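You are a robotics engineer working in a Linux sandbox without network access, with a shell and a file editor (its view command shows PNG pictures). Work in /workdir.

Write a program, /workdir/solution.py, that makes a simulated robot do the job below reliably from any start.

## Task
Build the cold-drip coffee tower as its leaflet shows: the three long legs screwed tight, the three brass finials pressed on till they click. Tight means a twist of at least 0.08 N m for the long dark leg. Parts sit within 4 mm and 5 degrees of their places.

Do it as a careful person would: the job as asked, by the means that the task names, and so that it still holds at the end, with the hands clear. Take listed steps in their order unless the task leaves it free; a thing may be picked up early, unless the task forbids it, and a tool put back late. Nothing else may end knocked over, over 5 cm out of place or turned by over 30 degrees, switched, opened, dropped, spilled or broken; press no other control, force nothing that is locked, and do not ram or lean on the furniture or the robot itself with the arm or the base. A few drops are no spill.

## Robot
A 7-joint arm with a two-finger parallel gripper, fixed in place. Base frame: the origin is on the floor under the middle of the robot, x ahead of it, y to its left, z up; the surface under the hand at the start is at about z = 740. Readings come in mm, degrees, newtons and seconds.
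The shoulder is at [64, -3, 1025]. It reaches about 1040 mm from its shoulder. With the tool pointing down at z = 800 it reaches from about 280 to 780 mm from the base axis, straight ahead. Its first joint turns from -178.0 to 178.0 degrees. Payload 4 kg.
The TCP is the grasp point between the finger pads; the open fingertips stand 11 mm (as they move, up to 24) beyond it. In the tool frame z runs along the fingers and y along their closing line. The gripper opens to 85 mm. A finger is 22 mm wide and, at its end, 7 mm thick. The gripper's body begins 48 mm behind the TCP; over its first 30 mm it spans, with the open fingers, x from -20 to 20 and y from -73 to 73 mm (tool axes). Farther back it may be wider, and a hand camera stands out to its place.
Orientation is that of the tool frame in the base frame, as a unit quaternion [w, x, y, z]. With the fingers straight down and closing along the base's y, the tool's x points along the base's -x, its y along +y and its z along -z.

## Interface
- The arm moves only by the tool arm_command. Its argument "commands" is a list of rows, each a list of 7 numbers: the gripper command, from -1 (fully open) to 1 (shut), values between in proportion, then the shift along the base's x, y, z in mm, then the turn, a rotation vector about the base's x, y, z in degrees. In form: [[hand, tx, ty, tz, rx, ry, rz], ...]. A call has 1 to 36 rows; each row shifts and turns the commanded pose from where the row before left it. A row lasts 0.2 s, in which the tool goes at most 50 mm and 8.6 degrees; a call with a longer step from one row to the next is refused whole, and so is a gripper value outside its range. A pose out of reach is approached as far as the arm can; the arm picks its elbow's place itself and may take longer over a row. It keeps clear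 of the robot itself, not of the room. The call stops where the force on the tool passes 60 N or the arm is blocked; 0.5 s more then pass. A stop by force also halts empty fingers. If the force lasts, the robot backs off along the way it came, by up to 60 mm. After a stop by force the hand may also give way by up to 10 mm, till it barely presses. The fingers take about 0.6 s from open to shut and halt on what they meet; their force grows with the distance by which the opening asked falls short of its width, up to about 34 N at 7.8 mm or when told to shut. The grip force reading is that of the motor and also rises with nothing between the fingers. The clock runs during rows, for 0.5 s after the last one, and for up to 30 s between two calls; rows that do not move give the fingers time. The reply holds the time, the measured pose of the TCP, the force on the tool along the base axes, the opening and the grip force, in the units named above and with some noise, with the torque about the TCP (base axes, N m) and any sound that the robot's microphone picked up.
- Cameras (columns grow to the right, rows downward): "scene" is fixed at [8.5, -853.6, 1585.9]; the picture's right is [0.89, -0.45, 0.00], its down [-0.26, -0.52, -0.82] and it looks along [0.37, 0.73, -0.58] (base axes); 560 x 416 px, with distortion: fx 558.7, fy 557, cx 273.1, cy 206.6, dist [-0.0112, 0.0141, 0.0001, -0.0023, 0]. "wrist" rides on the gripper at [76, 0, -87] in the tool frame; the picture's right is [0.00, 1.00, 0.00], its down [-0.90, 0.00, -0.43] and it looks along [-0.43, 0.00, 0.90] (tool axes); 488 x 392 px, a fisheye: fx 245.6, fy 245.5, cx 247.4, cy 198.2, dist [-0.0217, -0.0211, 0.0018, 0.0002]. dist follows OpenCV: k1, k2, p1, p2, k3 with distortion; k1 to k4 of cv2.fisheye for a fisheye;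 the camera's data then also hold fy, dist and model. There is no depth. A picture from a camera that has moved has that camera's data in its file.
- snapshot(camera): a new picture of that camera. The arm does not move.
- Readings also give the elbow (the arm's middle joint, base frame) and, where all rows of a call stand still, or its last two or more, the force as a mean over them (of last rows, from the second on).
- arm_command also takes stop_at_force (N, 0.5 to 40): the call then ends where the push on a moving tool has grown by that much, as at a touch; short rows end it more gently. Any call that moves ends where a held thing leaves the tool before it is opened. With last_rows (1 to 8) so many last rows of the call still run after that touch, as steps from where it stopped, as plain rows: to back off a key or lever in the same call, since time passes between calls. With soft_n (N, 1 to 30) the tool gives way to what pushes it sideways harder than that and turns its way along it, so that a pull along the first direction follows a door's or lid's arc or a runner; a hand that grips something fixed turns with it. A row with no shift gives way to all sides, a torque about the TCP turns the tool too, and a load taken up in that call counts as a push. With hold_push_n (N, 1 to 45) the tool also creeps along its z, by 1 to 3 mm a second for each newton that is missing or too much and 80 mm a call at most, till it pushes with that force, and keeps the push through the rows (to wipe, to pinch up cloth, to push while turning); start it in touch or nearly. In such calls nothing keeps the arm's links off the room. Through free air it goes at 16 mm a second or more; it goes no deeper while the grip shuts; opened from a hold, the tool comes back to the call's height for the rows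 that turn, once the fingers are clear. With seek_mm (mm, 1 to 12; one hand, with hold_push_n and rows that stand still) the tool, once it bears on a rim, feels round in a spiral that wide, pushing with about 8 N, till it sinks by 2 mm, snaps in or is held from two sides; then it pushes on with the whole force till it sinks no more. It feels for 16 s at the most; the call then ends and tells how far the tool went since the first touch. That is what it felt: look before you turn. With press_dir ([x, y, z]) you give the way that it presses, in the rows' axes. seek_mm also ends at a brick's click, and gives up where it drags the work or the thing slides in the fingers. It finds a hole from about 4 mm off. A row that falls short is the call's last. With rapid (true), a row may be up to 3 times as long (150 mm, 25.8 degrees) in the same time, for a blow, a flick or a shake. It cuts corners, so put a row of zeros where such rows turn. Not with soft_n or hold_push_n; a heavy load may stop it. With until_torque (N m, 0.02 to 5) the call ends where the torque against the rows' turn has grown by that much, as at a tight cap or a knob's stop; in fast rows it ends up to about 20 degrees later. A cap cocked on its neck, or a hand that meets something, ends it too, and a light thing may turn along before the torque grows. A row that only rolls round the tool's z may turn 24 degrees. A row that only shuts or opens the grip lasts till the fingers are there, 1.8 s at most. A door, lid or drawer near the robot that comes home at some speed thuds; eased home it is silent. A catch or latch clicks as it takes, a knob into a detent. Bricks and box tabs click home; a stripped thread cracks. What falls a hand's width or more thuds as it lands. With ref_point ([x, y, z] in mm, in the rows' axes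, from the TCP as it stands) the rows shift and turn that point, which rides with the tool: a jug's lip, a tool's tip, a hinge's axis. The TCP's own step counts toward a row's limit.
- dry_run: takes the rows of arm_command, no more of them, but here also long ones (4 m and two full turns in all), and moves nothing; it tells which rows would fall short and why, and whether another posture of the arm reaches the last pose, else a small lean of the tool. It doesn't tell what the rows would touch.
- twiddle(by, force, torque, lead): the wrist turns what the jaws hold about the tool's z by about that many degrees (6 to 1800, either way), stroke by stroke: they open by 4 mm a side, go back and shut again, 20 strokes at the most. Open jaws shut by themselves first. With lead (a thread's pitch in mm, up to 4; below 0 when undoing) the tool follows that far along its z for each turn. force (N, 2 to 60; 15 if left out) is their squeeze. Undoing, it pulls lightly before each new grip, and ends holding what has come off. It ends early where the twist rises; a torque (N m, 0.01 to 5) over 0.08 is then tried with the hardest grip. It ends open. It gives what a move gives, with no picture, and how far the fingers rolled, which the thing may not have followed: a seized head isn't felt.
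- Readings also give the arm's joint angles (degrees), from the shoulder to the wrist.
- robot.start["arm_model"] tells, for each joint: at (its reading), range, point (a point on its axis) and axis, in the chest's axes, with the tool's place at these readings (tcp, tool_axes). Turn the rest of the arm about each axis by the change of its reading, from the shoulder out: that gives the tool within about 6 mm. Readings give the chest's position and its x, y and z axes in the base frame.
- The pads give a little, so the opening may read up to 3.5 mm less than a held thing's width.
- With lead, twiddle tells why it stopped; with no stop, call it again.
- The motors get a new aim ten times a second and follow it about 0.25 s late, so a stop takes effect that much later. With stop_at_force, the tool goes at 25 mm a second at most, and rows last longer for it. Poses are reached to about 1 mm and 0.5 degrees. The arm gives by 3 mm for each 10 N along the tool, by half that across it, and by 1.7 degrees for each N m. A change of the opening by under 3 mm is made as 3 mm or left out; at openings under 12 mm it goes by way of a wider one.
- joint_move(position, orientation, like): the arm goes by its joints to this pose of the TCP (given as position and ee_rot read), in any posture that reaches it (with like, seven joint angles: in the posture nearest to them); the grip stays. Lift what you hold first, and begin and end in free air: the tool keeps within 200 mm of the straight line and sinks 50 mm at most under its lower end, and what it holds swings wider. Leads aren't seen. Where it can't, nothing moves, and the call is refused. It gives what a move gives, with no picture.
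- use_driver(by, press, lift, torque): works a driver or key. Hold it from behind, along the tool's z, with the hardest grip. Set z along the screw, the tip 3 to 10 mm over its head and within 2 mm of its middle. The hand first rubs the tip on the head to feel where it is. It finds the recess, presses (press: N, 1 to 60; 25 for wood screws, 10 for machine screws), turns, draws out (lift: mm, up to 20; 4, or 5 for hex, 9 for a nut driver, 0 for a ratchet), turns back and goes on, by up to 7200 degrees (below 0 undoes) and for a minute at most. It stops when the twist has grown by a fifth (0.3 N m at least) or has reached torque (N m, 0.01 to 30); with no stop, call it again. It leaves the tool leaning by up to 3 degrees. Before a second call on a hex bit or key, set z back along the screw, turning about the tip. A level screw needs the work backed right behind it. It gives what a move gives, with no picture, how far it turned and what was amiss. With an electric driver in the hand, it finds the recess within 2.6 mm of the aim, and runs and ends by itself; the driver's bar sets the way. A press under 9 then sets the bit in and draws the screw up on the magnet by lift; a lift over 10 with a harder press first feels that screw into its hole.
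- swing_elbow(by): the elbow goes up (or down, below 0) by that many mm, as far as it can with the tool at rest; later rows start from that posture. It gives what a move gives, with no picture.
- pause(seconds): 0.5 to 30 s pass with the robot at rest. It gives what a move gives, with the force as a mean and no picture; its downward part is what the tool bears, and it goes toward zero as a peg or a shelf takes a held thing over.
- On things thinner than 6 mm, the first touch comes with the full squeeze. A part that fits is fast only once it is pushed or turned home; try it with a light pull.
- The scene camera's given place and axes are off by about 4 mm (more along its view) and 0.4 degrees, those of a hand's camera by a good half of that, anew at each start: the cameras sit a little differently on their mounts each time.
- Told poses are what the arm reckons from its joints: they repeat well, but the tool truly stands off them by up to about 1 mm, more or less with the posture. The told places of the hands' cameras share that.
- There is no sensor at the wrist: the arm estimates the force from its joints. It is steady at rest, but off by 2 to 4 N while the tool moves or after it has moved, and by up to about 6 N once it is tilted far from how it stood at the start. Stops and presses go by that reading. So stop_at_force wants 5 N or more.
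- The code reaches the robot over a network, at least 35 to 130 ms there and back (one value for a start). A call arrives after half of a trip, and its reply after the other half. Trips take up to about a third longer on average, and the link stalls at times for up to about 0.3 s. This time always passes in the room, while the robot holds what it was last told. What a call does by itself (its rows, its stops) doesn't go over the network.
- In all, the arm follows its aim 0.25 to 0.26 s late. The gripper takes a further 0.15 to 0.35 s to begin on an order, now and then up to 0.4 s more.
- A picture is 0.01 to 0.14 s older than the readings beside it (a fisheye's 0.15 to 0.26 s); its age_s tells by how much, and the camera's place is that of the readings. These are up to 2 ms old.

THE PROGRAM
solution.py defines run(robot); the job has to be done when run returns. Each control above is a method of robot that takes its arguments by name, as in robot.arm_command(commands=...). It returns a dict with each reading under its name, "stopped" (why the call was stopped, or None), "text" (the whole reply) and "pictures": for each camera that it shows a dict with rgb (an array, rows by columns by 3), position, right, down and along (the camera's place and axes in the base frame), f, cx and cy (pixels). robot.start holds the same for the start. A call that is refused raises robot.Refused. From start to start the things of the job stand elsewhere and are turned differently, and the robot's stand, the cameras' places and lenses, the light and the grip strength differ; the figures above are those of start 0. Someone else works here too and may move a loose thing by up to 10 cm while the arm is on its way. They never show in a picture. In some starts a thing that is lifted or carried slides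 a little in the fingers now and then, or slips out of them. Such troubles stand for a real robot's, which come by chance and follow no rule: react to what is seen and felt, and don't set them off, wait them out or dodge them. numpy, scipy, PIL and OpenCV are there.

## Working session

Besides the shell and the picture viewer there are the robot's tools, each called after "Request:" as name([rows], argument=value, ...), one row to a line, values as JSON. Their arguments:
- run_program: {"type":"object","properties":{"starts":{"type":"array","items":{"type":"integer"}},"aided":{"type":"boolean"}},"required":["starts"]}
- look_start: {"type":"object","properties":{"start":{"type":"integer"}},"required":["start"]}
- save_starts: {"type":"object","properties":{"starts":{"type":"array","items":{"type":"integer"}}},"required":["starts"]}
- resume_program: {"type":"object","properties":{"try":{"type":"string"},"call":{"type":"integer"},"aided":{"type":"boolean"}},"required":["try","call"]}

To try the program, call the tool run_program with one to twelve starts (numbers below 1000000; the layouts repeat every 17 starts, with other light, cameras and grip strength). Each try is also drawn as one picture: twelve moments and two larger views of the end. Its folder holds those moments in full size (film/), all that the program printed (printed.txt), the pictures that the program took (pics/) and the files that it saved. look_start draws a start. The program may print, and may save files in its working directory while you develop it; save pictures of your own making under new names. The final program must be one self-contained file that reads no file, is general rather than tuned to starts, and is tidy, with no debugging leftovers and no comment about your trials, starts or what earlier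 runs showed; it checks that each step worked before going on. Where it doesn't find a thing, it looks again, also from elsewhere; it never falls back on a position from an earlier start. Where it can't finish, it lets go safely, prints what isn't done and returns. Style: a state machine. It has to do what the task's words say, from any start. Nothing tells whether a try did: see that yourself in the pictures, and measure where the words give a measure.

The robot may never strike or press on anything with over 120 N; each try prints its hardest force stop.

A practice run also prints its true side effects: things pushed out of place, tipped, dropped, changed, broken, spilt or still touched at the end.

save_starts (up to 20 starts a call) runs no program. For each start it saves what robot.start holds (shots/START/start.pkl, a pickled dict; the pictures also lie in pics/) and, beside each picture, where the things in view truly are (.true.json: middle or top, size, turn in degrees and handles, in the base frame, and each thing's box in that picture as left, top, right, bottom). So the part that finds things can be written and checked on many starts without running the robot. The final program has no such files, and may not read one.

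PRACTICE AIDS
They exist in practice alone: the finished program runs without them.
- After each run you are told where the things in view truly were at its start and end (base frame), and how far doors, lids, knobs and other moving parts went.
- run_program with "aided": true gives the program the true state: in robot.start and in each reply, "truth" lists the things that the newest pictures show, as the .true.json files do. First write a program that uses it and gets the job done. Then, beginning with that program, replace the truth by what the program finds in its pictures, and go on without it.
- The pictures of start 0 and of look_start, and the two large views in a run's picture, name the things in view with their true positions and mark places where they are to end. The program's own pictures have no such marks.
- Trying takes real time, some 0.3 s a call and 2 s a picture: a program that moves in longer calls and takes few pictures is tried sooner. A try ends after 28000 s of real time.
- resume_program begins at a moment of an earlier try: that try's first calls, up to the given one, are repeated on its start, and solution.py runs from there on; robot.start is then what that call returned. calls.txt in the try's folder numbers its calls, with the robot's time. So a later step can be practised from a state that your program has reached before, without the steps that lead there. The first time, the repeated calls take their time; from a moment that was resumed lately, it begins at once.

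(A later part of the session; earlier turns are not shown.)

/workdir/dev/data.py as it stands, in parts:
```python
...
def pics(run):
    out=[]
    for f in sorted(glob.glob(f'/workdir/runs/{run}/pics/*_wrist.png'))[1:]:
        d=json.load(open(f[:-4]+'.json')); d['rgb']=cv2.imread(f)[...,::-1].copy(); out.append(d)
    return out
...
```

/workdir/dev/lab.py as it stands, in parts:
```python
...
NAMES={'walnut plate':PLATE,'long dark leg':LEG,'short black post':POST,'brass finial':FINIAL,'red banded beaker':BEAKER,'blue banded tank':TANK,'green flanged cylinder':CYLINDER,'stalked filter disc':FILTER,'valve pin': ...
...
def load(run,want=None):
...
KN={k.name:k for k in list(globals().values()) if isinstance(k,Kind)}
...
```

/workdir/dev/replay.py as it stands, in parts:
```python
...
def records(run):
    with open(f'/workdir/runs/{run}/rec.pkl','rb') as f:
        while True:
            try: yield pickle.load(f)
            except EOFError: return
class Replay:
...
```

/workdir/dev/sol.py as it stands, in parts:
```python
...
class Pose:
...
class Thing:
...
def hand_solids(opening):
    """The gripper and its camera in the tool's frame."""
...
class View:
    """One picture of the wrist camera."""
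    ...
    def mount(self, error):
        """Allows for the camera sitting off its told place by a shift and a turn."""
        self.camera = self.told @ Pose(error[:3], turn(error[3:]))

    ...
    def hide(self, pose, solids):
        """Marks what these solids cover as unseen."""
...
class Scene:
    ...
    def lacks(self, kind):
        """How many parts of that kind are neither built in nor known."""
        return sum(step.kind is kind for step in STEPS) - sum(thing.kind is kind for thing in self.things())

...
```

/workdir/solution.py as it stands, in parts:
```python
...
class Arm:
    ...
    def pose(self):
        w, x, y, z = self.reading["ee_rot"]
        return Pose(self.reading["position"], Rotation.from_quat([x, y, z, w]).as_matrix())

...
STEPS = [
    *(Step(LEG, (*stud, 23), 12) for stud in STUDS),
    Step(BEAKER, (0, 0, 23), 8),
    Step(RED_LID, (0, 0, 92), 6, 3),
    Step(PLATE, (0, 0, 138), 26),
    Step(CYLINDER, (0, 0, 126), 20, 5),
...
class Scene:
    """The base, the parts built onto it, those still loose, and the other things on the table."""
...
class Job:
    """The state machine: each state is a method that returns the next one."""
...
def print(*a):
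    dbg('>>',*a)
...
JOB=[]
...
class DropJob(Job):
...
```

```bash
cd /workdir/dev; cat build.sh hook.py drop_tail.py lab.py ed.py brief.sh; ls . ../runs | head -120
```

```text
#!/bin/bash
cd /workdir; cat src/[a-z]_*.py > dev/sol.py
if [ "$1" == final ]; then cp dev/sol.py solution.py; else cat dev/sol.py dev/${1:-hook}.py > solution.py 2>/dev/null; fi


# ======== development only
import pickle, time, traceback, builtins
_log=open('log.txt','w')
def dbg(*a):
    builtins.print(*a,file=_log,flush=True)
def print(*a):
    dbg('>>',*a)
np.set_printoptions(precision=1,suppress=True,linewidth=200)
class Rec:
    def __init__(s,r): s.r=r; s.start=r.start; s.Refused=r.Refused; s.n=0; s.f=open('rec.pkl','wb'); s.truth={}; s.keep(r.start,'start',{})
    def keep(s,o,name,k):
        pickle.dump((name,k,{a:b for a,b in o.items()}),s.f); s.f.flush()
        if o.get('truth'): s.truth=o['truth']
    def __getattr__(s,name):
        def call(**k):
            o=getattr(s.r,name)(**k); s.n+=1; s.keep(o,name,k)
            if name!='snapshot' and (o.get('stopped') or o.get('heard') or 'hold_push_n' in k or name=='twiddle'):
                ex=[l for l in o['text'].split('\n') if l.split(':')[0] not in ('t','position','ee_rot','wrist_force','ft_torque','opening','finger_force','joint angles','elbow','chest position','chest axes') and not l.startswith('joints allow')]
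                dbg(f'    #{s.n}',name,{a:b for a,b in k.items() if a not in('commands','press_dir')},o['position'],'F',o['wrist_force'],'o',o['opening'],str(ex).replace('the force on the tool changed by as much as was asked','touch').split('; the commanded pose')[0][:200], np.round(o['joint angles']) if name=='twiddle' else '')
            return o
        return call
TN={'long leg':'long dark leg','short post':'short black post','filter disc':'stalked filter disc','blue lid':'blue tank lid'}
def true_of(job,t):
    c=t.pose((0,0,t.kind.height/2)) if t.kind is not PLATE else t.pose((11.7,0,4))
    T=job.robot.truth; T=T['things'] if isinstance(T,dict) and 'things' in T else T
    L=[x for x in T if x['name']==TN.get(t.kind.name,t.kind.name)]
    if not L: return ''
    x=min(L,key=lambda x:np.linalg.norm(x['centre']-c)); return f"true-est {x['centre']-c} z {x['foot_top_z']} tilt {x['tilt']}"
def _state(name):
    f=getattr(Job,name)
    def g(self):
        dbg(f'#{self.robot.n} t={self.arm.reading["t"]:.0f} [{len(self.scene.built)}] {name}',self.part.kind.name if self.part else '',self.arm.pose.p, 'j',np.round(self.arm.reading['joint angles']).astype(int) if name in('carry','seat') else '')
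        r=f(self)
        if name=='check' and self.part: dbg('   ',true_of(self,self.part))
        if name in('calibrate','survey','search'): dbg('    loose',len(self.scene.loose),'missing',[k.name for k in set(s.kind for s in STEPS) if sum(t.kind is k for t in self.scene.things())<sum(s.kind is k for s in STEPS)],[t.kind.name for t in self.scene.others])
        return r
    setattr(Job,name,g)
for _n in [n for n in 'survey calibrate prepare grasp carry seat screw snap_on check recover give_up finish search release probe peck put_down accept'.split() if hasattr(Job,n)]: _state(_n)
_match=match; _quiet=[0]
def match(views,things,others,pivot,spread,*a,**k):
    r=_match(views,things,others,pivot,spread,*a,**k); d=pivot.inverse()@r.change@pivot
    if not _quiet[0]: dbg('    match',things[-1].kind.name[:12],len(things),'v',len(views),d.p,turn_vector(d.R),f'{r.met}/{r.shown}',*( [np.array2string(r.mount,precision=2)] if r.mount.any() else []),'->',(r.change@things[-1].pose).p)
    return r
_stock=Job.take_stock
def take_stock(self,*a,**k):
    _quiet[0]=1
    try: return _stock(self,*a,**k)
    finally: _quiet[0]=0
Job.take_stock=take_stock
_plan=make_plan
def make_plan(scene,part,seat,*a,**k):
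    t=time.time(); r=_plan(scene,part,seat,*a,**k)
    if r: T=part.pose@r.tool; E=seat@r.rest@r.tool; dbg(f'    plan grip {r.grip.middle} yaw {T.yaw:.0f} lean {np.degrees(np.arcsin(T.R[2,0])):.0f} -> {seat.p} tilt {r.rest.tilt:.0f} yaw {E.yaw:.0f} lean {np.degrees(np.arcsin(E.R[2,0])):.0f} {time.time()-t:.1f}s')
    else: dbg('    plan none')
    return r
_ident=Scene.identify
def identify(self,views,part):
    q=_quiet[0]; _quiet[0]=1; t=time.time(); m=part.middle
    try: r=_ident(self,views,part)
    finally: _quiet[0]=q
    dbg(f'    identify {part.kind.name} from {m} score {r:.2f} middle {part.middle} tilt {part.pose.tilt:.0f} heading {bearing(part.pose.R[:,2]):.0f} {time.time()-t:.1f}s',true_of(JOB[0],part) if JOB else '')
    return r
Scene.identify=identify
JOB=[]
def run(robot):
    job=Job(robot if type(robot).__name__=='Replay' else Rec(robot)); t=time.time(); JOB.append(job)
    try: job.run()
    except Exception: dbg(traceback.format_exc()); raise
    import resource; dbg('real',time.time()-t,'calls',job.robot.n,'MB',resource.getrusage(resource.RUSAGE_SELF).ru_maxrss//1000)
_send=Arm.send
def send(self,steps,**o):
    r=_send(self,steps,**o)
    if len(steps)==2 and steps[0][2]==-2: dbg('      push',self.pose.p[2].round(1),self.force,self.heard)
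    return r
Arm.send=send


# ---- drop test: every part is let fall on its way, then recovered till it stands upright
import os,random
class DropJob(Job):
    def __init__(s,robot):
        super().__init__(robot)
        seed=int(abs(hash(np.asarray(robot.start['pictures']['wrist']['rgb']).sum().item()))); s.rng=random.Random(seed)
        s.todo=[0,8,12,s.rng.choice([3,15]),s.rng.choice([6,7]),s.rng.choice([4,16]),s.rng.choice([5,17]),s.rng.choice([1,9,13])]; s.rng.shuffle(s.todo)
        s.k=None; s.dropped=False
        Scene.step=property(lambda sc:replace(STEPS[s.k],host=None))
    def next(s,why):
        dbg('RESULT',STEPS[s.k].kind.name,why); s.k=None; return s.choose
    def choose(s):
        if s.k is None:
            if not s.todo: return None
            s.k=s.todo.pop(); s.dropped=False; s.troubles=s.attempts=0; s.part=None; s.scene.barred=[]; s.checked=[]; s.upset=set(); s.shelf=None
            c=[t for t in s.scene.loose if t.kind is STEPS[s.k].kind and t.upright]
            if not c: return s.next('none left')
            s.part=c[0]
        s.checked=list(s.scene.loose)
        if s.dropped:
            c=[t for t in s.scene.loose if t.kind is STEPS[s.k].kind and t not in s.known]
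            if not c:
                s.part=None; s.scene.ghosts=[] if s.troubles>3 else s.scene.ghosts; raise Trouble('not found')
            s.part=c[0]
        return s.prepare
    def examine(s):
        r=super().examine()
        if r and s.dropped and s.part.upright: raise Done()
        return r
    def run(s):
        state=s.survey
        while state:
            try: state=state()
            except Done: state=s.next('upright '+true_of(s,s.part))
            except (Trouble,s.robot.Refused) as t:
                print(f'trouble: {t}'); s.troubles+=1
                state=s.recover if s.troubles<=4 and 'cannot get at' not in str(t) else s.give_up
    def give_up(s):
        if s.holds(): super().give_up()
        s.hold=None
        return s.next('GAVE UP')
    def carry(s):
        if s.dropped:
            if s.shelf: return super().carry()
            s.arm.rise(20,4.0); s.travel(s.tool_at_goal(s.entry()+HEADROOM)); s.inspect_hold()
            dbg('    valve over seat',s.part.middle,true_of(s,s.part))
            s.shelf=next(s.scene.free_spots(s.part)); s.travel(s.tool_at_goal(35)); s.arm.feel(-45*UP); s.arm.grip(40); s.hold=None; s.arm.rise(120); s.scene.loose.remove(s.part)
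            return s.next('valve erect')
        s.arm.rise(20,4.0)
        poses=route(s.arm.pose,s.tool_at_goal(s.entry()+HEADROOM),s.body(),s.in_the_way(),CARRYING)
        steps=s.arm.steps_to(poses[:max(3,int(len(poses)*s.rng.uniform(.3,1)))],30.)
        rows=[[float(np.clip(1-2*s.arm.asked/85,-1,1)),*map(float,x)] for x in steps][:72]
        a=float(np.clip(1-2*(s.arm.asked+(25 if s.part.kind is not PLATE else 18))/85,-1,1))
        for r in rows[-2:]: r[0]=a
        rows+=[[a,0,0,0,0,0,0]]*4
        while rows:
            n=len(rows)-36 if len(rows)>36 else 36
            s.arm.note(s.robot.arm_command(commands=rows[:min(n,36)])); rows=rows[min(n,36):]
        s.arm.asked=s.arm.opening; s.dropped=True; s.known=[t for t in s.scene.loose if t is not s.part]
        dbg('DROP',s.part.kind.name,'from',(s.arm.pose@s.hold).p,s.arm.heard); s.arm.heard=''
        s.arm.note(s.robot.pause(seconds=3))
        raise Trouble('dropped')
class Done(Exception): pass
def run(robot):
    job=DropJob(Rec(robot)); t=time.time(); JOB.append(job)
    try: job.run()
    except Exception: dbg(traceback.format_exc()); raise
    dbg('real',time.time()-t,'calls',job.robot.n)
"""offline helpers: pictures of a run with their context"""
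import re,sys,time,glob,os
import numpy as np, cv2
from sol import *
from replay import records
from common import save
np.set_printoptions(precision=2,suppress=True,linewidth=200)
NAMES={'walnut plate':PLATE,'long dark leg':LEG,'short black post':POST,'brass finial':FINIAL,'red banded beaker':BEAKER,'blue banded tank':TANK,'green flanged cylinder':CYLINDER,'stalked filter disc':FILTER,'valve pin':VALVE,'red funnel lid':RED_LID,'blue tank lid':BLUE_LID}
def find_run(run):
    return os.path.basename(glob.glob(f'/workdir/runs/{run}*')[0]) if not os.path.exists(f'/workdir/runs/{run}') else run
def load(run,want=None):
    run=find_run(run); log=open(f'/workdir/runs/{run}/log.txt').read()
    m=re.findall(r'\d+/\d+ \[([^\]]*)\] ->',log); mount=np.array(m[-1].split(),float) if m else np.zeros(6)
    states=[(int(a),int(b),c,d.strip()) for a,b,c,d in re.findall(r'^#(\d+) t=\d+ \[(\d+)\] (\w+) ([a-z ]*)',log,re.M)]
    out={}; tc=np.array([140,170,155.]); last=None
    for n,(name,k,o) in enumerate(records(run)):
        if name!='snapshot':
            if 'position' in o: last=o
            continue
        if k.get('camera')!='wrist': continue
        st=[s for s in states if s[0]<n][-1]
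        if want and not want(n,*st[1:]): continue
        v=View(o['pictures']['wrist'],tc); tc=v.table_colour; v.mount(mount)
        w,x,y,z=last['ee_rot']; v.tool=Pose(last['position'],Rotation.from_quat([x,y,z,w]).as_matrix()); v.opening=last['opening']
        v.hide(v.tool,hand_solids(v.opening)); v.n=n; v.step,v.state,v.part=st[1:]; v.truth=o.get('truth'); v.run=run; v.mnt=mount
        out[n]=v
    return out
def true_things(v,kind=None):
    T=v.truth['things'] if isinstance(v.truth,dict) else v.truth
    return [Thing(NAMES[t['name']],standing(*t['centre'][:2],t['foot_top_z'][0],t['yaw'])) for t in T if t['name'] in NAMES and (kind is None or NAMES[t['name']] is kind)]
def overlay(v,things,half=60,sc=4,centre=None,dots=True):
    rgb=(v.picture['rgb']*(0.75+0.25*v.open[...,None])).astype(np.uint8)
    im=cv2.resize(rgb,None,fx=sc,fy=sc,interpolation=cv2.INTER_CUBIC); al=[]
    for t in things:
        for o in t.kind.outlines:
            P=t.pose(o.edge(t.pose.inverse()(v.camera.p))[0])
            for u in (v.project(P)+.5)*sc-.5:
                if dots: cv2.circle(im,(int(round(u[0])),int(round(u[1]))),1,(255,0,255),-1)
                al.append(u)
    m=(np.min(al,0)+np.max(al,0))/2 if centre is None else np.array(centre)*sc
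    im=cv2.getRectSubPix(im,(int(2*half*sc),int(2*half*sc)),(float(int(m[0])),float(int(m[1]))))
    cv2.putText(im,f'{getattr(v,"run","")[9:]}#{getattr(v,"n","")}',(3,14),0,0.5,(255,255,0),1); return im
def sheet(ims,cols,name='/workdir/tmp/a.png'):
    ims=list(ims)
    while len(ims)%cols: ims.append(ims[0]*0)
    save(name,np.vstack([np.hstack(ims[i:i+cols]) for i in range(0,len(ims),cols)]))
def fitdims(groups,params,searches=(6,4,3,2,2),zs=0.01,verbose=True,others=None):
    """groups: [(views, thing)], params: [(object, attr)] or lists of them"""
    params=[p if isinstance(p,list) else [p] for p in params]
    def bump(p,d):
        for o,a in p:
            if callable(o): o(d)
            else: setattr(o,a,getattr(o,a)+d)
    for p in params: bump(p,.0137)
    N=len(params); M=N+4*len(groups)+1; sw=0.0
    for search in searches:
        A=[];b=[];shown=0;tag=[]
        for g,(views,t) in enumerate(groups):
            for v in views:
                for oi,o in enumerate(t.kind.outlines):
                    eye=t.pose.inverse()(v.camera.p); P,al,out=o.edge(eye)
                    if not len(P): continue
                    W=t.pose(P); u=v.project(W); nr=unit(v.project(t.pose(P+.1*al))-u)[:,::-1]*(1,-1); nr*=np.sign(((v.project(t.pose(P+.1*out))-u)*nr).sum(1))[:,None]
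                    vis=sample(v.open,u[None])[0]>.99
                    if others: vis&=~blocked(t.pose(P+out),v.camera.p,others(v,t))
                    off,f=find_edges(v,u,nr,o.colour,search); J=np.zeros((len(P),M)); ok=True
                    for i,p in enumerate(params):
                        bump(p,.002); Q=o.edge(eye)[0]; bump(p,-.002)
                        if len(Q)!=len(P): ok=False; break
                        J[:,i]=((v.project(t.pose(Q))-u)*nr).sum(1)/.002
                    if not ok: continue
                    for i in range(3): J[:,N+4*g+i]=((v.project(W+.01*np.eye(3)[i])-u)*nr).sum(1)/.01
                    J[:,N+4*g+3]=((v.project(t.pose(P@turn(UP*.01).T))-u)*nr).sum(1)/.01*bool(t.kind.turns)
                    J[:,-1]=not isinstance(o,Band); k=vis&f&(np.abs(J).max(1)<50)
                    A.append(J[k]); b.append((off-J[:,-1]*sw)[k]); shown+=vis.sum(); tag+=[oi]*k.sum()
        A=np.vstack(A);b=np.concatenate(b);x=np.zeros(M); pri=np.r_[np.full(N,3.),np.tile([5,5,zs,3],len(groups)),.3]**-2.
        for sc in np.linspace(search/2,.6,6):
            Wt=A.T/(1+((b-A@x)/sc)**2); H=Wt@A+np.diag(pri); x=np.linalg.solve(H,Wt@b-np.r_[np.zeros(M-1),sw/.09])
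        for p,d in zip(params,x): bump(p,d)
        for g,(_,t) in enumerate(groups): t.pose=Pose(t.pose.p+x[N+4*g:N+4*g+3],turn(UP*x[N+4*g+3])@t.pose.R)
        sw+=x[-1]
    r=b-A@x; sd=np.sqrt(np.diag(np.linalg.inv(H))); tag=np.array(tag)
    if verbose:
        print(groups[0][1].kind.name,f'met {(np.abs(r)<1).sum()}/{shown} swell {sw:.2f}',' '.join(f'{type(p[0][0]).__name__}.{p[0][1]}={p[0][0](0) if callable(p[0][0]) else getattr(*p[0]):.2f}±{s:.2f}' for p,s in zip(params,sd)),'per outline',[f'{(np.abs(r[tag==i])<1).sum()}/{(tag==i).sum()}' for i in np.unique(tag)])
def sets(pattern='*'):
    import pickle
    for f in sorted(glob.glob(f'/workdir/tmp/set_{pattern}.pkl')):
        L=pickle.load(open(f,'rb'))
        for v in L: v.open=v.open.astype(np.float32)
        yield os.path.basename(f)[4:-4],L
KN={k.name:k for k in list(globals().values()) if isinstance(k,Kind)}
def raw(v): return v.truth['things'] if isinstance(v.truth,dict) else v.truth
def true_middle(v,kind,near):
    L=[t for t in raw(v) if NAMES.get(t['name']) is kind]
    if not L: return None
    t=min(L,key=lambda t:np.linalg.norm(np.array(t['centre'])-near))
    return t if np.linalg.norm(np.array(t['centre'])-near)<90 else None
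def as_thing(t):
    kind=NAMES[t['name']]; p=standing(*t['centre'][:2],(t['foot_top_z'][0]+t['foot_top_z'][1]-kind.height)/2,t['yaw'])
    if kind is PLATE: p=p@standing(0,0,0,90)@standing(-11.6,0,0)
    return Thing(kind,p)
def sub(f,a,b,c=1):
    f='/workdir/src/'+f if '/' not in f else f
    s=open(f).read(); assert s.count(a)>=1,(f,a); open(f,'w').write(s.replace(a,b) if c==0 else s.replace(a,b,c))
def between(f,a,b,new):
    f='/workdir/src/'+f if '/' not in f else f
    s=open(f).read(); i=s.index(a); j=s.index(b,i+1) if b else len(s); open(f,'w').write(s[:i]+new+s[j:])
#!/bin/bash
# brief.sh run_dir from_step [to_step]
awk -v a=$2 -v b=${3:-99} '/^#/{s=$3; gsub(/[\[\]]/,"",s); s+=0} s>=a&&s<=b' /workdir/runs/$1/log.txt | sed -E 's/ +/ /g; s/\[ /[/g; s/-0\. /0. /g; s/\[-?0\. 0\. -?0\. ?\] //; s/ j $//; s/arm_command //; s/stopped in row/row/' | cut -c1-${W:-190}
.:
arm0.py
brief.sh
build.sh
bundle.py
col.py
collect1.py
common.py
crops.py
data.py
drop.py
drop_tail.py
ed.py
hook.py
lab.py
m1.py
m2.py
meas.py
mkset.py
p.sh
replay.py
sol.py
src_v1
src_v2
t1.py
t10.py
t11.py
t12.py
t13.py
t14.py
t15.py
t16.py
t17.py
t18.py
t19.py
t2.py
t20.py
t21.py
t22.py
t3.py
t4.py
t5.py
t6.py
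t7.py
t8.py
t9.py

../runs:
002_start0
003_start0
004_start0
005_start0
006_start0
007_start0
008_start0
009_start0
010_start0
011_start0
011_start1
011_start2
011_start3
011_start4
011_start5
011_start6
011_start7
011_start8
012_start10
012_start11
012_start12
012_start13
012_start14
012_start15
012_start16
012_start9
013_start0
014_start0
015_start0
015_start1
015_start2
015_start3
015_start5
015_start8
016_start0
016_start1
016_start2
016_start3
016_start4
016_start5
016_start8
016_start9
017_start0
017_start1
017_start4
017_start5
017_start8
017_start9
018_start10
018_start2
018_start6
018_start7
```

```bash
cd /workdir/runs; for r in 013* 014* 015* 016* 017*; do awk -v r=$r '/^#/{last=$0} /left the tool/{print r, "|", substr(last,1,75), "|", substr($0,1,110)}' $r/log.txt | sed -E 's/ +/ /g'; done; cat ../dev/t22.py; cat ../dev/replay.py | head -60
```

```text
015_start1 | #413 t=940 [6] carry green flanged cylinder [690.8 248.9 796.4] j [25 58 7 | #417 arm_command {} [689.0, 246.1, 976.2] F [0.6, 0.1, -0.4] o 0.0 ['heard: thud', 'stopped in row 8: the 
015_start1 | #413 t=940 [6] carry green flanged cylinder [690.8 248.9 796.4] j [25 58 7 | >> step 7: the arm was stopped on its way: stopped in row 8: the held thing left the tool; the commanded pose 
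016_start8 | #295 t=797 [4] carry red funnel lid [ 614.8 -523.3 769.1] j [-40 68 12 | #296 arm_command {} [614.4, -524.1, 790.1] F [0.5, -1.6, -0.4] o 52.4 ['stopped in row 7: the held thing l
016_start8 | #295 t=797 [4] carry red funnel lid [ 614.8 -523.3 769.1] j [-40 68 12 | >> trouble with part 5: the arm was stopped on its way: stopped in row 7: the held thing left the tool; the co
016_start9 | #393 t=952 [3] carry red banded beaker [440.3 269.6 812.2] j [36 42 2 91 - | #395 arm_command {} [440.3, 269.1, 991.6] F [-0.8, 0.0, -0.2] o 53.3 ['heard: thud', 'stopped in row 7: th
016_start9 | #393 t=952 [3] carry red banded beaker [440.3 269.6 812.2] j [36 42 2 91 - | >> trouble with part 4: the arm was stopped on its way: stopped in row 7: the held thing left the tool; the co
017_start8 | #1082 t=2017 [16] carry blue lid [ 256.1 -405.1 766.2] j [-55 42 14 106 | #1084 arm_command {} [433.1, -328.9, 882.1] F [0.7, -1.3, -0.1] o 54.7 ['stopped in row 20: the held thing
017_start8 | #1082 t=2017 [16] carry blue lid [ 256.1 -405.1 766.2] j [-55 42 14 106 | >> trouble with part 17: the arm was stopped on its way: stopped in row 20: the held thing left the tool; the 
017_start9 | #80 t=167 [0] carry brass finial [748.6 155.9 766.7] j [ 18 73 24 32 -24 | #82 arm_command {} [672.7, 80.3, 896.1] F [0.0, 1.5, 0.5] o 13.7 ['heard: thud', 'stopped in row 11: the h
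017_start9 | #80 t=167 [0] carry brass finial [748.6 155.9 766.7] j [ 18 73 24 32 -24 | >> trouble with part 1: the arm was stopped on its way: stopped in row 11: the held thing left the tool; the c
from lab import *
def test(run,lo,hi,kind):
    V=load(run,lambda n,s,state,part: lo<n<hi and state in('search','survey'))
    log=open(f'/workdir/runs/{run}/log.txt').read()
    b=re.findall(r'match base 1 v 6 \[[^\]]*\] \[([^\]]*)\].*-> \[([^\]]*)\]',log)[-1]
    allv=list(V.values()); 
    T={}
    for v in allv:
        for t in raw(v): T[t['name'],round(t['centre'][0]/8),round(t['centre'][1]/8)]=t
    first=list(load(run,lambda n,s,state,part: n<45 and state=='survey').values()); sc=Scene(); l,p=Chart(first,(520,0),680,4.0).find(BASE)[0]; sc.base=Thing(BASE,p)
    for t in T.values():
        if t['name'] in NAMES and t['tilt']<5 and not any(np.linalg.norm(x.middle-t['centre'])<15 for x in sc.loose): sc.loose.append(as_thing(t))
    sv=[v for v in allv if v.state=='survey'][:11]; se=[v for v in allv if v.state=='search'][:3]
    sc.follow_tower(first); sc.find_others(first)
    print(run,[ (t['centre'],t['tilt'],t['yaw']) for t in T.values() if NAMES.get(t['name']) is kind and t['tilt']>20])
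    for name,views in (('search',se),('survey',sv)):
        if not views: continue
        n=len(sc.loose); t0=time.time(); sc.find_fallen(views,kind); print(name,f'{time.time()-t0:.0f}s')
        if len(sc.loose)>n:
            t=sc.loose.pop(); ims.extend(overlay(v,[t],45 if kind is not LEG else 90,3 if kind is not LEG else 1.5) for v in sc.nearest_views(views,t)[:2])
_i=Scene.identify
def ident(s,views,part):
    m=part.middle; t0=time.time(); r=_i(s,views,part); print('   ',m,f'{r:.2f}',part.middle,round(part.pose.tilt),round(bearing(part.pose.R[:,2])),f'{time.time()-t0:.1f}s'); return r
Scene.identify=ident
ims=[]
test('016_start9',395,520,BEAKER)
test('017_start9',60,200,FINIAL)
test('016_start5',320,460,LEG)
test('017_start9',380,600,LEG)
sheet(ims,5)
import sys,pickle,os
class Refused(Exception): pass
class End(BaseException): pass
def records(run):
    with open(f'/workdir/runs/{run}/rec.pkl','rb') as f:
        while True:
            try: yield pickle.load(f)
            except EOFError: return
class Replay:
    Refused=Refused
    def __init__(s,run): s.it=records(run); s.start=next(s.it)[2]; s.n=0; s.truth={}
    def __getattr__(s,name):
        def call(**k):
            try: n,kk,o=next(s.it)
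            except StopIteration: raise End('end')
            if n!=name: raise End(f'diverged at {s.n}: {name} vs {n}')
            s.n+=1; return o
        return call
```

```bash
cd /workdir/runs; for r in 018*; do echo == $r; grep -E '^(DROP|RESULT|Trace|Value)' $r/log.txt | sed -E 's/ +/ /g' | cut -c1-120; done; df -h /workdir | tail -1; du -sh /workdir/runs
```

```text
== 018_start10
DROP long leg from [719.5 -10.3 793.3] 
RESULT long leg upright true-est [-0.7 -1.8 -0.5] z [754.0, 895.0] tilt 0
DROP short post from [605. 18.8 878.6] 
RESULT short post upright true-est [-0.8 6.6 2. ] z [754.0, 858.0] tilt 0
DROP blue banded tank from [591.9 68.6 913.6] thud
RESULT blue banded tank upright true-est [ 1. -0. 0.] z [740.0, 820.0] tilt 0
DROP green flanged cylinder from [597.2 98.5 860.9] 
RESULT green flanged cylinder upright true-est [ 1.5 -0.1 0. ] z [740.0, 798.0] tilt 0
DROP red funnel lid from [729.3 -24.6 886.7] thud
RESULT red funnel lid upright true-est [ 0.6 -0.7 -0.2] z [734.0, 777.0] tilt 21
DROP short post from [716. -16.5 808.7] 
RESULT short post GAVE UP
DROP brass finial from [ 557. -117.7 868.3] thudthud
Traceback (most recent call last):
ValueError: list.remove(x): x not in list
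== 018_start2
DROP long leg from [537.8 183.1 805.8] 
RESULT long leg GAVE UP
DROP blue lid from [675.3 -6.2 790. ] 
RESULT blue lid upright true-est [ 1.3 -0.2 -0.5] z [740.0, 755.0] tilt 0
DROP filter disc from [475.4 149. 898.5] thud
RESULT filter disc GAVE UP
DROP short post from [463.9 102.3 838.9] 
RESULT short post upright true-est [ 1.4 1.1 10. ] z [754.0, 858.0] tilt 0
DROP short post from [531.6 193.9 938.4] thud
RESULT short post upright true-est [1.2 0.4 0. ] z [740.0, 844.0] tilt 0
DROP brass finial from [590.2 211.9 784.5] 
RESULT brass finial upright true-est [-180.1 -160.3 0. ] z [740.0, 760.0] tilt 0
DROP red banded beaker from [385.3 152.9 806. ] 
RESULT red banded beaker upright true-est [ 0.8 0.2 -0.5] z [740.0, 815.0] tilt 0
DROP valve pin from [ 472.8 174.4 1047.2] thud
RESULT valve pin GAVE UP
== 018_start6
DROP brass finial from [536.6 15.8 793.2] 
RESULT brass finial upright true-est [0.4 0.7 0. ] z [740.0, 760.0] tilt 0
DROP short post from [584.6 6.1 792.4] 
RESULT short post upright true-est [0.9 0.8 0. ] z [740.0, 844.0] tilt 0
DROP red banded beaker from [526. 174.6 805.6] 
RESULT red banded beaker upright true-est [ 0.8 0.5 -0.5] z [740.0, 815.0] tilt 0
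DROP long leg from [645.9 -97. 879.8] 
RESULT long leg upright true-est [ 1. 0.9 -0.5] z [754.0, 895.0] tilt 0
DROP walnut plate from [572.3 188.5 847.3] 
RESULT walnut plate upright true-est [ 1.1 0.5 -0.1] z [740.0, 784.0] tilt 13
DROP blue lid from [ 465.8 -134.6 786.7] 
RESULT blue lid upright true-est [0.9 0.7 0.6] z [755.0, 770.0] tilt 0
DROP brass finial from [498.6 18.2 985.3] thud
RESULT brass finial GAVE UP
DROP green flanged cylinder from [453.8 230.4 792.9] 
RESULT green flanged cylinder GAVE UP
== 018_start7
DROP red banded beaker from [516.7 204.5 806.3] 
RESULT red banded beaker GAVE UP
DROP brass finial from [488. -8.5 870. ] thud
RESULT brass finial GAVE UP
Traceback (most recent call last):
ValueError: list.remove(x): x not in list
/dev/vda        252G  5.8G   76G   8% /
2.9G	/workdir/runs
```

```bash
cd /workdir/dev; cp -r ../src src_v3; cp ../solution.py sol_018.py; cat > dump018.py <<'E'
import sys,os,pickle
os.makedirs('/workdir/tmp/rp'+sys.argv[1],exist_ok=True); os.chdir('/workdir/tmp/rp'+sys.argv[1])
sys.path.insert(0,'/workdir/dev')
import sol_018 as S
from replay import *
run=sys.argv[1]; out=[]
R=Replay(run)
job=S.DropJob(R); S.JOB.append(job); S.true_of=lambda *a:''
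def th(t): return (t.kind.name,t.pose.p.copy(),t.pose.R.copy())
def state(tag,views,part):
    sc=job.scene
    out.append(dict(tag=tag,n=R.n,views=[v.n for v in views],base=th(sc.base),loose=[th(t) for t in sc.loose],others=[th(t) for t in sc.others],part=th(part) if part else None,
      part_in=[i for i,t in enumerate(sc.loose) if t is part],upset=[k.name for k in job.upset],kind=S.STEPS[job.k].kind.name if job.k is not None else None,mount=job.mount_error,troubles=job.troubles,dropped=job.dropped))
_p=S.Job.picture
def picture(s):
    v=_p(s); v.n=R.n; return v
S.Job.picture=picture
_t=S.Job.take_stock
def take_stock(s):
    state('stock',s.views,s.part); _t(s); state('stocked',s.views,s.part); s._in=False
S.Job.take_stock=take_stock
_e=S.Job.examine
_i=S.Scene.identify
def identify(sc,views,part):
    if sys._getframe(1).f_code.co_name=='examine': state('examine',views,part)
    return _i(sc,views,part)
S.Scene.identify=identify
try: job.run()
except BaseException as e: print(run,repr(e))
pickle.dump(out,open(f'/workdir/tmp/states_{run}.pkl','wb')); print(run,len(out),R.n)
E
export OMP_NUM_THREADS=1; (python dump018.py 018_start2; python dump018.py 018_start7) > /tmp/d1.txt 2>&1 &
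(python dump018.py 018_start6; python dump018.py 018_start10) > /tmp/d2.txt 2>&1 &
sleep 420; cat /tmp/d1.txt /tmp/d2.txt; tail -n2 /workdir/tmp/rp018*/log.txt | cut -c1-150
```

```text
018_start2 64 969
018_start6 64 974
==> /workdir/tmp/rp018_start10/log.txt <==
    match leaflet 1 v 3 [0. 0. 0.] [0. 0. 0.] 0/0 -> [840. 304. 740.]
    match leaflet 1 v 3 [0. 0. 0.] [0. 0. 0.] 0/0 -> [840. 304. 740.]

==> /workdir/tmp/rp018_start2/log.txt <==
>> trouble: the hand cannot get at the valve pin
RESULT valve pin GAVE UP

==> /workdir/tmp/rp018_start6/log.txt <==
>> trouble: the hand cannot get at the green flanged cylinder
RESULT green flanged cylinder GAVE UP

==> /workdir/tmp/rp018_start7/log.txt <==
    match leaflet 1 v 3 [0. 0. 0.] [0. 0. 0.] 0/0 -> [712. 400. 740.]
    match leaflet 1 v 3 [0. 0. 0.] [0. 0. 0.] 0/0 -> [712. 400. 740.]
```

```bash
sleep 200; cat /tmp/d1.txt /tmp/d2.txt; cd /workdir/dev; cat > bench.py <<'E'
from lab import *
import pickle
RUNS=['018_start2','018_start6','018_start7','018_start10']
def thing(t): return Thing(KN[t[0]],Pose(t[1],t[2]))
class Run:
    def __init__(s,run):
        s.run=run; s.states=pickle.load(open(f'/workdir/tmp/states_{run}.pkl','rb')); s.pics={}; last=None; s.truths={}
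        for n,(name,k,o) in enumerate(records(run)):
            if o.get('truth'): s.truths[n]=o['truth']['things'] if isinstance(o['truth'],dict) else o['truth']
            if name!='snapshot':
                if 'position' in o: last=o
                continue
            s.pics[n]=(o['pictures']['wrist'],{k:last[k] for k in('position','ee_rot','opening')})
        s.mount=s.states[-1]['mount']; s.tc=np.array([140,170,155.]); s.tc=s.view(min(s.pics)).table_colour
    def view(s,n):
        p,last=s.pics[n]; v=View(p,s.tc); v.mount(s.mount); w,x,y,z=last['ee_rot']
        v.hide(Pose(last['position'],Rotation.from_quat([x,y,z,w]).as_matrix()),hand_solids(last['opening'])); v.n=n; v.run=s.run; return v
    def scene(s,st):
        sc=Scene(); sc.base=thing(st['base']); sc.loose=[thing(t) for t in st['loose']]; sc.others=[thing(t) for t in st['others']]
        return sc
    def true(s,st,kind,ahead=12):
        """true things of that kind in the views of the state"""
        T={}
        for n in sorted(s.truths):
            if min(st['views'])<=n<=max(st['views']):
                for t in s.truths[n]:
                    if NAMES.get(t['name']) is kind: T[round(t['centre'][0]/6),round(t['centre'][1]/6)]=t
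        return list(T.values())
if __name__=='__main__':
  for run in RUNS:
    R=Run(run); print('==',run)
    for i,st in enumerate(R.states):
        if st['tag']=='stocked' or not st['dropped']: continue
        kind=KN[st['kind']]; sc=R.scene(st)
        T=[t for t in R.true(st,kind) if not any(np.linalg.norm(x.middle-t['centre'])<12 and j not in st['part_in'] for j,x in enumerate(sc.loose))]
        print(i,st['tag'][:4],st['n'],len(st['views']),kind.name[:8],'lacks',sc.lacks(kind),np.round(thing(st['part']).middle).astype(int) if st['part'] else '',[(*np.round(t['centre']).astype(int).tolist(),t['tilt'],round(t['yaw'])) for t in T])
E
python bench.py
```

```text
018_start2 64 969
018_start7 ValueError('list.remove(x): x not in list')
018_start7 28 384
018_start6 64 974
018_start10 ValueError('list.remove(x): x not in list')
018_start10 52 895
== 018_start2
4 stoc 93 3 long leg lacks 1 [538 183 810] [(542, 177, 833, 0, -131)]
6 exam 104 3 long leg lacks 0 [583 -67 824] [(646, 159, 749, 90, -142)]
7 stoc 118 3 long leg lacks 1 [594 -18 763] [(646, 159, 749, 90, -142)]
9 stoc 154 11 long leg lacks 0 [594 -18 763] []
11 exam 166 3 long leg lacks 0 [644 159 749] [(646, 159, 749, 90, -142)]
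12 stoc 200 3 long leg lacks 0 [712  -4 749] [(712, -6, 749, 90, -180)]
14 stoc 236 11 long leg lacks 0 [712  -4 749] [(712, -6, 749, 90, -180)]
16 exam 248 3 long leg lacks 0 [712  -4 749] [(712, -6, 749, 90, -180)]
17 stoc 286 3 blue lid lacks 1 [675  -6 748] [(670, -13, 747, 0, -41)]
19 exam 297 3 blue lid lacks 0 [669 -13 748] [(670, -13, 747, 0, -41)]
20 stoc 327 3 filter d lacks 1 [475 149 775] [(524, 54, 760, 89, -131)]
22 exam 339 3 filter d lacks 0 [ -35 -173  752] [(524, 54, 760, 89, -131)]
23 stoc 352 3 filter d lacks 1 [-139 -277  775] [(524, 54, 760, 89, -131)]
25 stoc 388 11 filter d lacks 0 [-139 -277  775] [(524, 54, 760, 89, -131)]
27 exam 401 3 filter d lacks 0 [347 665 775] [(524, 54, 760, 89, -131)]
28 stoc 418 3 filter d lacks 0 [337 689 754] [(524, 54, 760, 89, -131)]
30 stoc 454 11 filter d lacks 0 [337 689 754] [(524, 54, 760, 89, -131)]
32 exam 467 3 filter d lacks 0 [337 689 754] [(524, 54, 760, 89, -131)]
33 stoc 484 3 filter d lacks 0 [341 689 753] [(524, 54, 760, 89, -131)]
35 stoc 520 11 filter d lacks 0 [341 689 753] [(524, 54, 760, 89, -131)]
37 exam 533 3 filter d lacks 0 [341 689 753] [(524, 54, 760, 89, -131)]
38 stoc 577 3 short po lacks 1 [464 102 792] [(452, 138, 772, 90, -143)]
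40 exam 589 3 short po lacks 0 [513 -73 806] [(452, 138, 772, 90, -143)]
41 stoc 623 3 short po lacks 0 [532 194 938] [(452, 138, 772, 90, -143), (534, 179, 815, 0, -31)]
43 exam 635 3 short po lacks 0 [508 -19 806] [(534, 179, 815, 0, -31)]
44 stoc 649 3 short po lacks 1 [511  15 749] [(534, 179, 815, 0, -31)]
46 stoc 685 11 short po lacks 0 [511  15 749] [(534, 179, 815, 0, -31)]
48 exam 697 3 short po lacks 0 [451 138 770] [(452, 138, 772, 90, -143)]
49 stoc 741 3 short po lacks 0 [468 356 792] [(468, 357, 792, 0, -161)]
51 stoc 777 11 short po lacks 0 [468 356 792] [(468, 357, 792, 0, -161)]
53 exam 789 3 short po lacks 0 [468 356 792] [(468, 357, 792, 0, -161)]
54 stoc 833 3 brass fi lacks 1 [590 212 750] []
56 exam 844 3 brass fi lacks 0 [593 212 750] []
57 stoc 874 3 red band lacks 1 [385 153 778] [(304, 203, 769, 90, -128)]
59 exam 885 3 red band lacks 0 [303 202 769] [(304, 203, 769, 90, -128)]
60 exam 920 3 red band lacks 0 [628 140 778] [(630, 141, 777, 0, 94)]
61 stoc 958 3 valve pi lacks 1 [473 175 792] [(368, 175, 792, 180, -57)]
63 exam 969 3 valve pi lacks 0 [338 554 747] [(368, 175, 792, 180, -57)]
== 018_start6
4 stoc 98 3 brass fi lacks 1 [537  16 750] []
6 exam 109 3 brass fi lacks 0 [ 643 -261  750] []
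7 stoc 123 3 brass fi lacks 1 [ 593 -244  753] []
9 stoc 159 11 brass fi lacks 0 [ 593 -244  753] []
11 exam 171 3 brass fi lacks 0 [318   4 750] []
12 stoc 211 3 brass fi lacks 0 [608 244 750] [(610, 245, 749, 90, -179)]
14 stoc 247 11 brass fi lacks 0 [608 244 750] [(610, 245, 749, 90, -179)]
16 exam 259 3 brass fi lacks 0 [608 244 750] [(610, 245, 749, 90, -179)]
17 stoc 292 3 brass fi lacks 0 [644 252 750] [(645, 253, 750, 0, 77)]
19 stoc 328 11 brass fi lacks 0 [644 252 750] [(645, 253, 750, 0, 77)]
21 exam 340 3 brass fi lacks 0 [644 252 750] [(645, 253, 750, 0, 77)]
22 stoc 372 3 short po lacks 1 [585   6 792] [(584, -1, 792, 0, -97)]
24 exam 383 3 short po lacks 0 [583  -2 806] [(584, -1, 792, 0, -97)]
25 stoc 413 3 red band lacks 1 [526 175 778] [(526, 256, 769, 90, -180)]
27 exam 424 3 red band lacks 0 [526 255 769] [(526, 256, 769, 90, -180)]
28 exam 470 3 red band lacks 0 [568 256 778] [(569, 256, 777, 0, -109)]
29 stoc 508 3 long leg lacks 1 [646 -97 810] [(648, -96, 824, 0, -76)]
31 exam 519 3 long leg lacks 0 [647 -97 824] [(648, -96, 824, 0, -76)]
32 stoc 550 3 walnut p lacks 1 [572 188 744] [(453, 411, 762, 0, -90), (650, 213, 762, 13, -120)]
34 exam 562 3 walnut p lacks 0 [642 217 762] [(453, 411, 762, 0, -90), (650, 213, 762, 13, -120)]
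35 stoc 608 3 blue lid lacks 1 [ 466 -135  748] [(460, -145, 762, 0, 138)]
37 exam 619 3 blue lid lacks 0 [ 459 -145  761] [(460, -145, 762, 0, 138)]
38 stoc 633 3 blue lid lacks 1 [ 465 -129  748] [(460, -145, 762, 0, 138)]
40 stoc 669 11 blue lid lacks 0 [ 465 -129  748] [(460, -145, 762, 0, 138)]
42 exam 681 3 blue lid lacks 0 [ 458 -149  748] [(460, -145, 762, 0, 138)]
43 stoc 715 3 brass fi lacks 1 [499  18 750] [(499, 19, 773, 0, 99)]
45 exam 727 3 brass fi lacks 0 [ 673 -293  750] [(499, 19, 773, 0, 99)]
46 stoc 741 3 brass fi lacks 1 [ 711 -318  757] [(499, 19, 773, 0, 99)]
48 stoc 777 11 brass fi lacks 0 [ 711 -318  757] [(499, 19, 773, 0, 99)]
50 exam 790 3 brass fi lacks 0 [677 368 750] [(499, 19, 773, 0, 99)]
51 stoc 807 3 brass fi lacks 0 [675 367 750] [(499, 19, 773, 0, 99)]
53 stoc 843 11 brass fi lacks 0 [675 367 750] [(499, 19, 773, 0, 99)]
55 exam 856 3 brass fi lacks 0 [675 367 750] [(499, 19, 773, 0, 99)]
56 stoc 874 3 brass fi lacks 0 [675 366 750] [(499, 19, 773, 0, 99)]
58 stoc 910 11 brass fi lacks 0 [675 366 750] [(499, 19, 773, 0, 99)]
60 exam 923 3 brass fi lacks 0 [675 366 750] [(499, 19, 773, 0, 99)]
61 stoc 962 3 green fl lacks 1 [454 230 769] [(517, 237, 767, 98, -113)]
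63 exam 974 3 green fl lacks 0 [516 237 768] [(517, 237, 767, 98, -113)]
== 018_start7
4 stoc 85 3 red band lacks 1 [516 205 778] [(536, 220, 807, 18, 1)]
6 exam 96 3 red band lacks 0 [252 404 778] [(536, 220, 807, 18, 1)]
7 stoc 114 3 red band lacks 0 [211 378 766] [(536, 220, 807, 18, 1)]
9 stoc 150 11 red band lacks 0 [211 378 766] [(536, 220, 807, 18, 1)]
11 exam 162 3 red band lacks 0 [ 795 -357  776] [(536, 220, 807, 18, 1)]
12 stoc 175 3 red band lacks 1 [ 829 -311  767] [(536, 220, 807, 18, 1)]
14 stoc 212 11 red band lacks 0 [ 829 -311  767] [(536, 220, 807, 18, 1)]
16 exam 224 3 red band lacks 0 [ 803 -326  769] [(536, 220, 807, 18, 1)]
17 stoc 238 3 red band lacks 1 [ 818 -311  762] [(536, 220, 807, 18, 1)]
19 stoc 275 11 red band lacks 0 [ 818 -311  762] [(536, 220, 807, 18, 1)]
21 exam 287 3 red band lacks 0 [ 806 -320  769] [(536, 220, 807, 18, 1)]
22 stoc 322 3 brass fi lacks 1 [488  -8 750] []
24 exam 333 3 brass fi lacks 0 [483 -14 750] []
== 018_start10
4 stoc 95 3 long leg lacks 1 [720 -11 810] [(724, 55, 749, 90, 1)]
6 exam 105 3 long leg lacks 0 [ 730 -159  824] [(724, 55, 749, 90, 1)]
7 stoc 136 3 short po lacks 1 [605  19 792] [(604, 19, 815, 0, -158)]
9 exam 147 3 short po lacks 0 [ 660 -159  806] [(604, 19, 815, 0, -158)]
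10 stoc 185 3 blue ban lacks 1 [592  69 780] [(476, 32, 770, 90, -43)]
12 exam 196 3 blue ban lacks 0 [475  33 770] [(476, 32, 770, 90, -43)]
13 stoc 227 3 blue ban lacks 1 [486  50 780] [(452, 19, 770, 90, -53)]
15 stoc 263 11 blue ban lacks 0 [486  50 780] []
17 exam 275 3 blue ban lacks 0 [452  20 770] [(452, 19, 770, 90, -53)]
18 stoc 321 3 blue ban lacks 0 [532 264 770] [(534, 267, 770, 90, -105)]
20 stoc 357 11 blue ban lacks 0 [532 264 770] [(534, 267, 770, 90, -105)]
22 exam 369 3 blue ban lacks 0 [532 264 770] [(534, 267, 770, 90, -105)]
23 stoc 414 3 blue ban lacks 0 [460 228 780] [(460, 228, 780, 0, -99)]
25 stoc 450 11 blue ban lacks 0 [460 228 780] [(460, 228, 780, 0, -99)]
27 exam 462 3 blue ban lacks 0 [460 228 780] [(460, 228, 780, 0, -99)]
28 stoc 495 3 green fl lacks 1 [597  99 769] [(599, 98, 798, 0, -45)]
30 exam 506 3 green fl lacks 0 [598  98 785] [(599, 98, 798, 0, -45)]
31 exam 551 3 green fl lacks 0 [568 260 768] [(554, 266, 770, 70, 99)]
32 exam 590 3 green fl lacks 0 [564 268 769] [(565, 269, 769, 0, 80)]
33 stoc 633 3 red funn lacks 1 [729 -25 748] [(761, -10, 756, 21, 127)]
35 exam 644 3 red funn lacks 0 [761  -8 748] [(761, -10, 756, 21, 127)]
36 stoc 682 3 short po lacks 1 [686 -24 792] [(607, -55, 749, 90, -164), (666, -31, 763, 90, 120)]
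38 exam 693 3 short po lacks 0 [ 660 -159  806] [(666, -31, 763, 90, 120)]
39 stoc 707 3 short po lacks 1 [ 641 -108  750] [(666, -31, 763, 90, 120)]
41 stoc 743 11 short po lacks 0 [ 641 -108  750] []
43 exam 755 3 short po lacks 0 [606 -54 749] [(607, -55, 749, 90, -164)]
44 stoc 790 3 short po lacks 1 [488 123 792] [(453, 126, 749, 90, -154)]
46 stoc 826 11 short po lacks 0 [488 123 792] [(453, 126, 749, 90, -154)]
48 exam 838 3 short po lacks 0 [666 -30 762] [(453, 126, 749, 90, -154), (666, -31, 763, 90, 120)]
```

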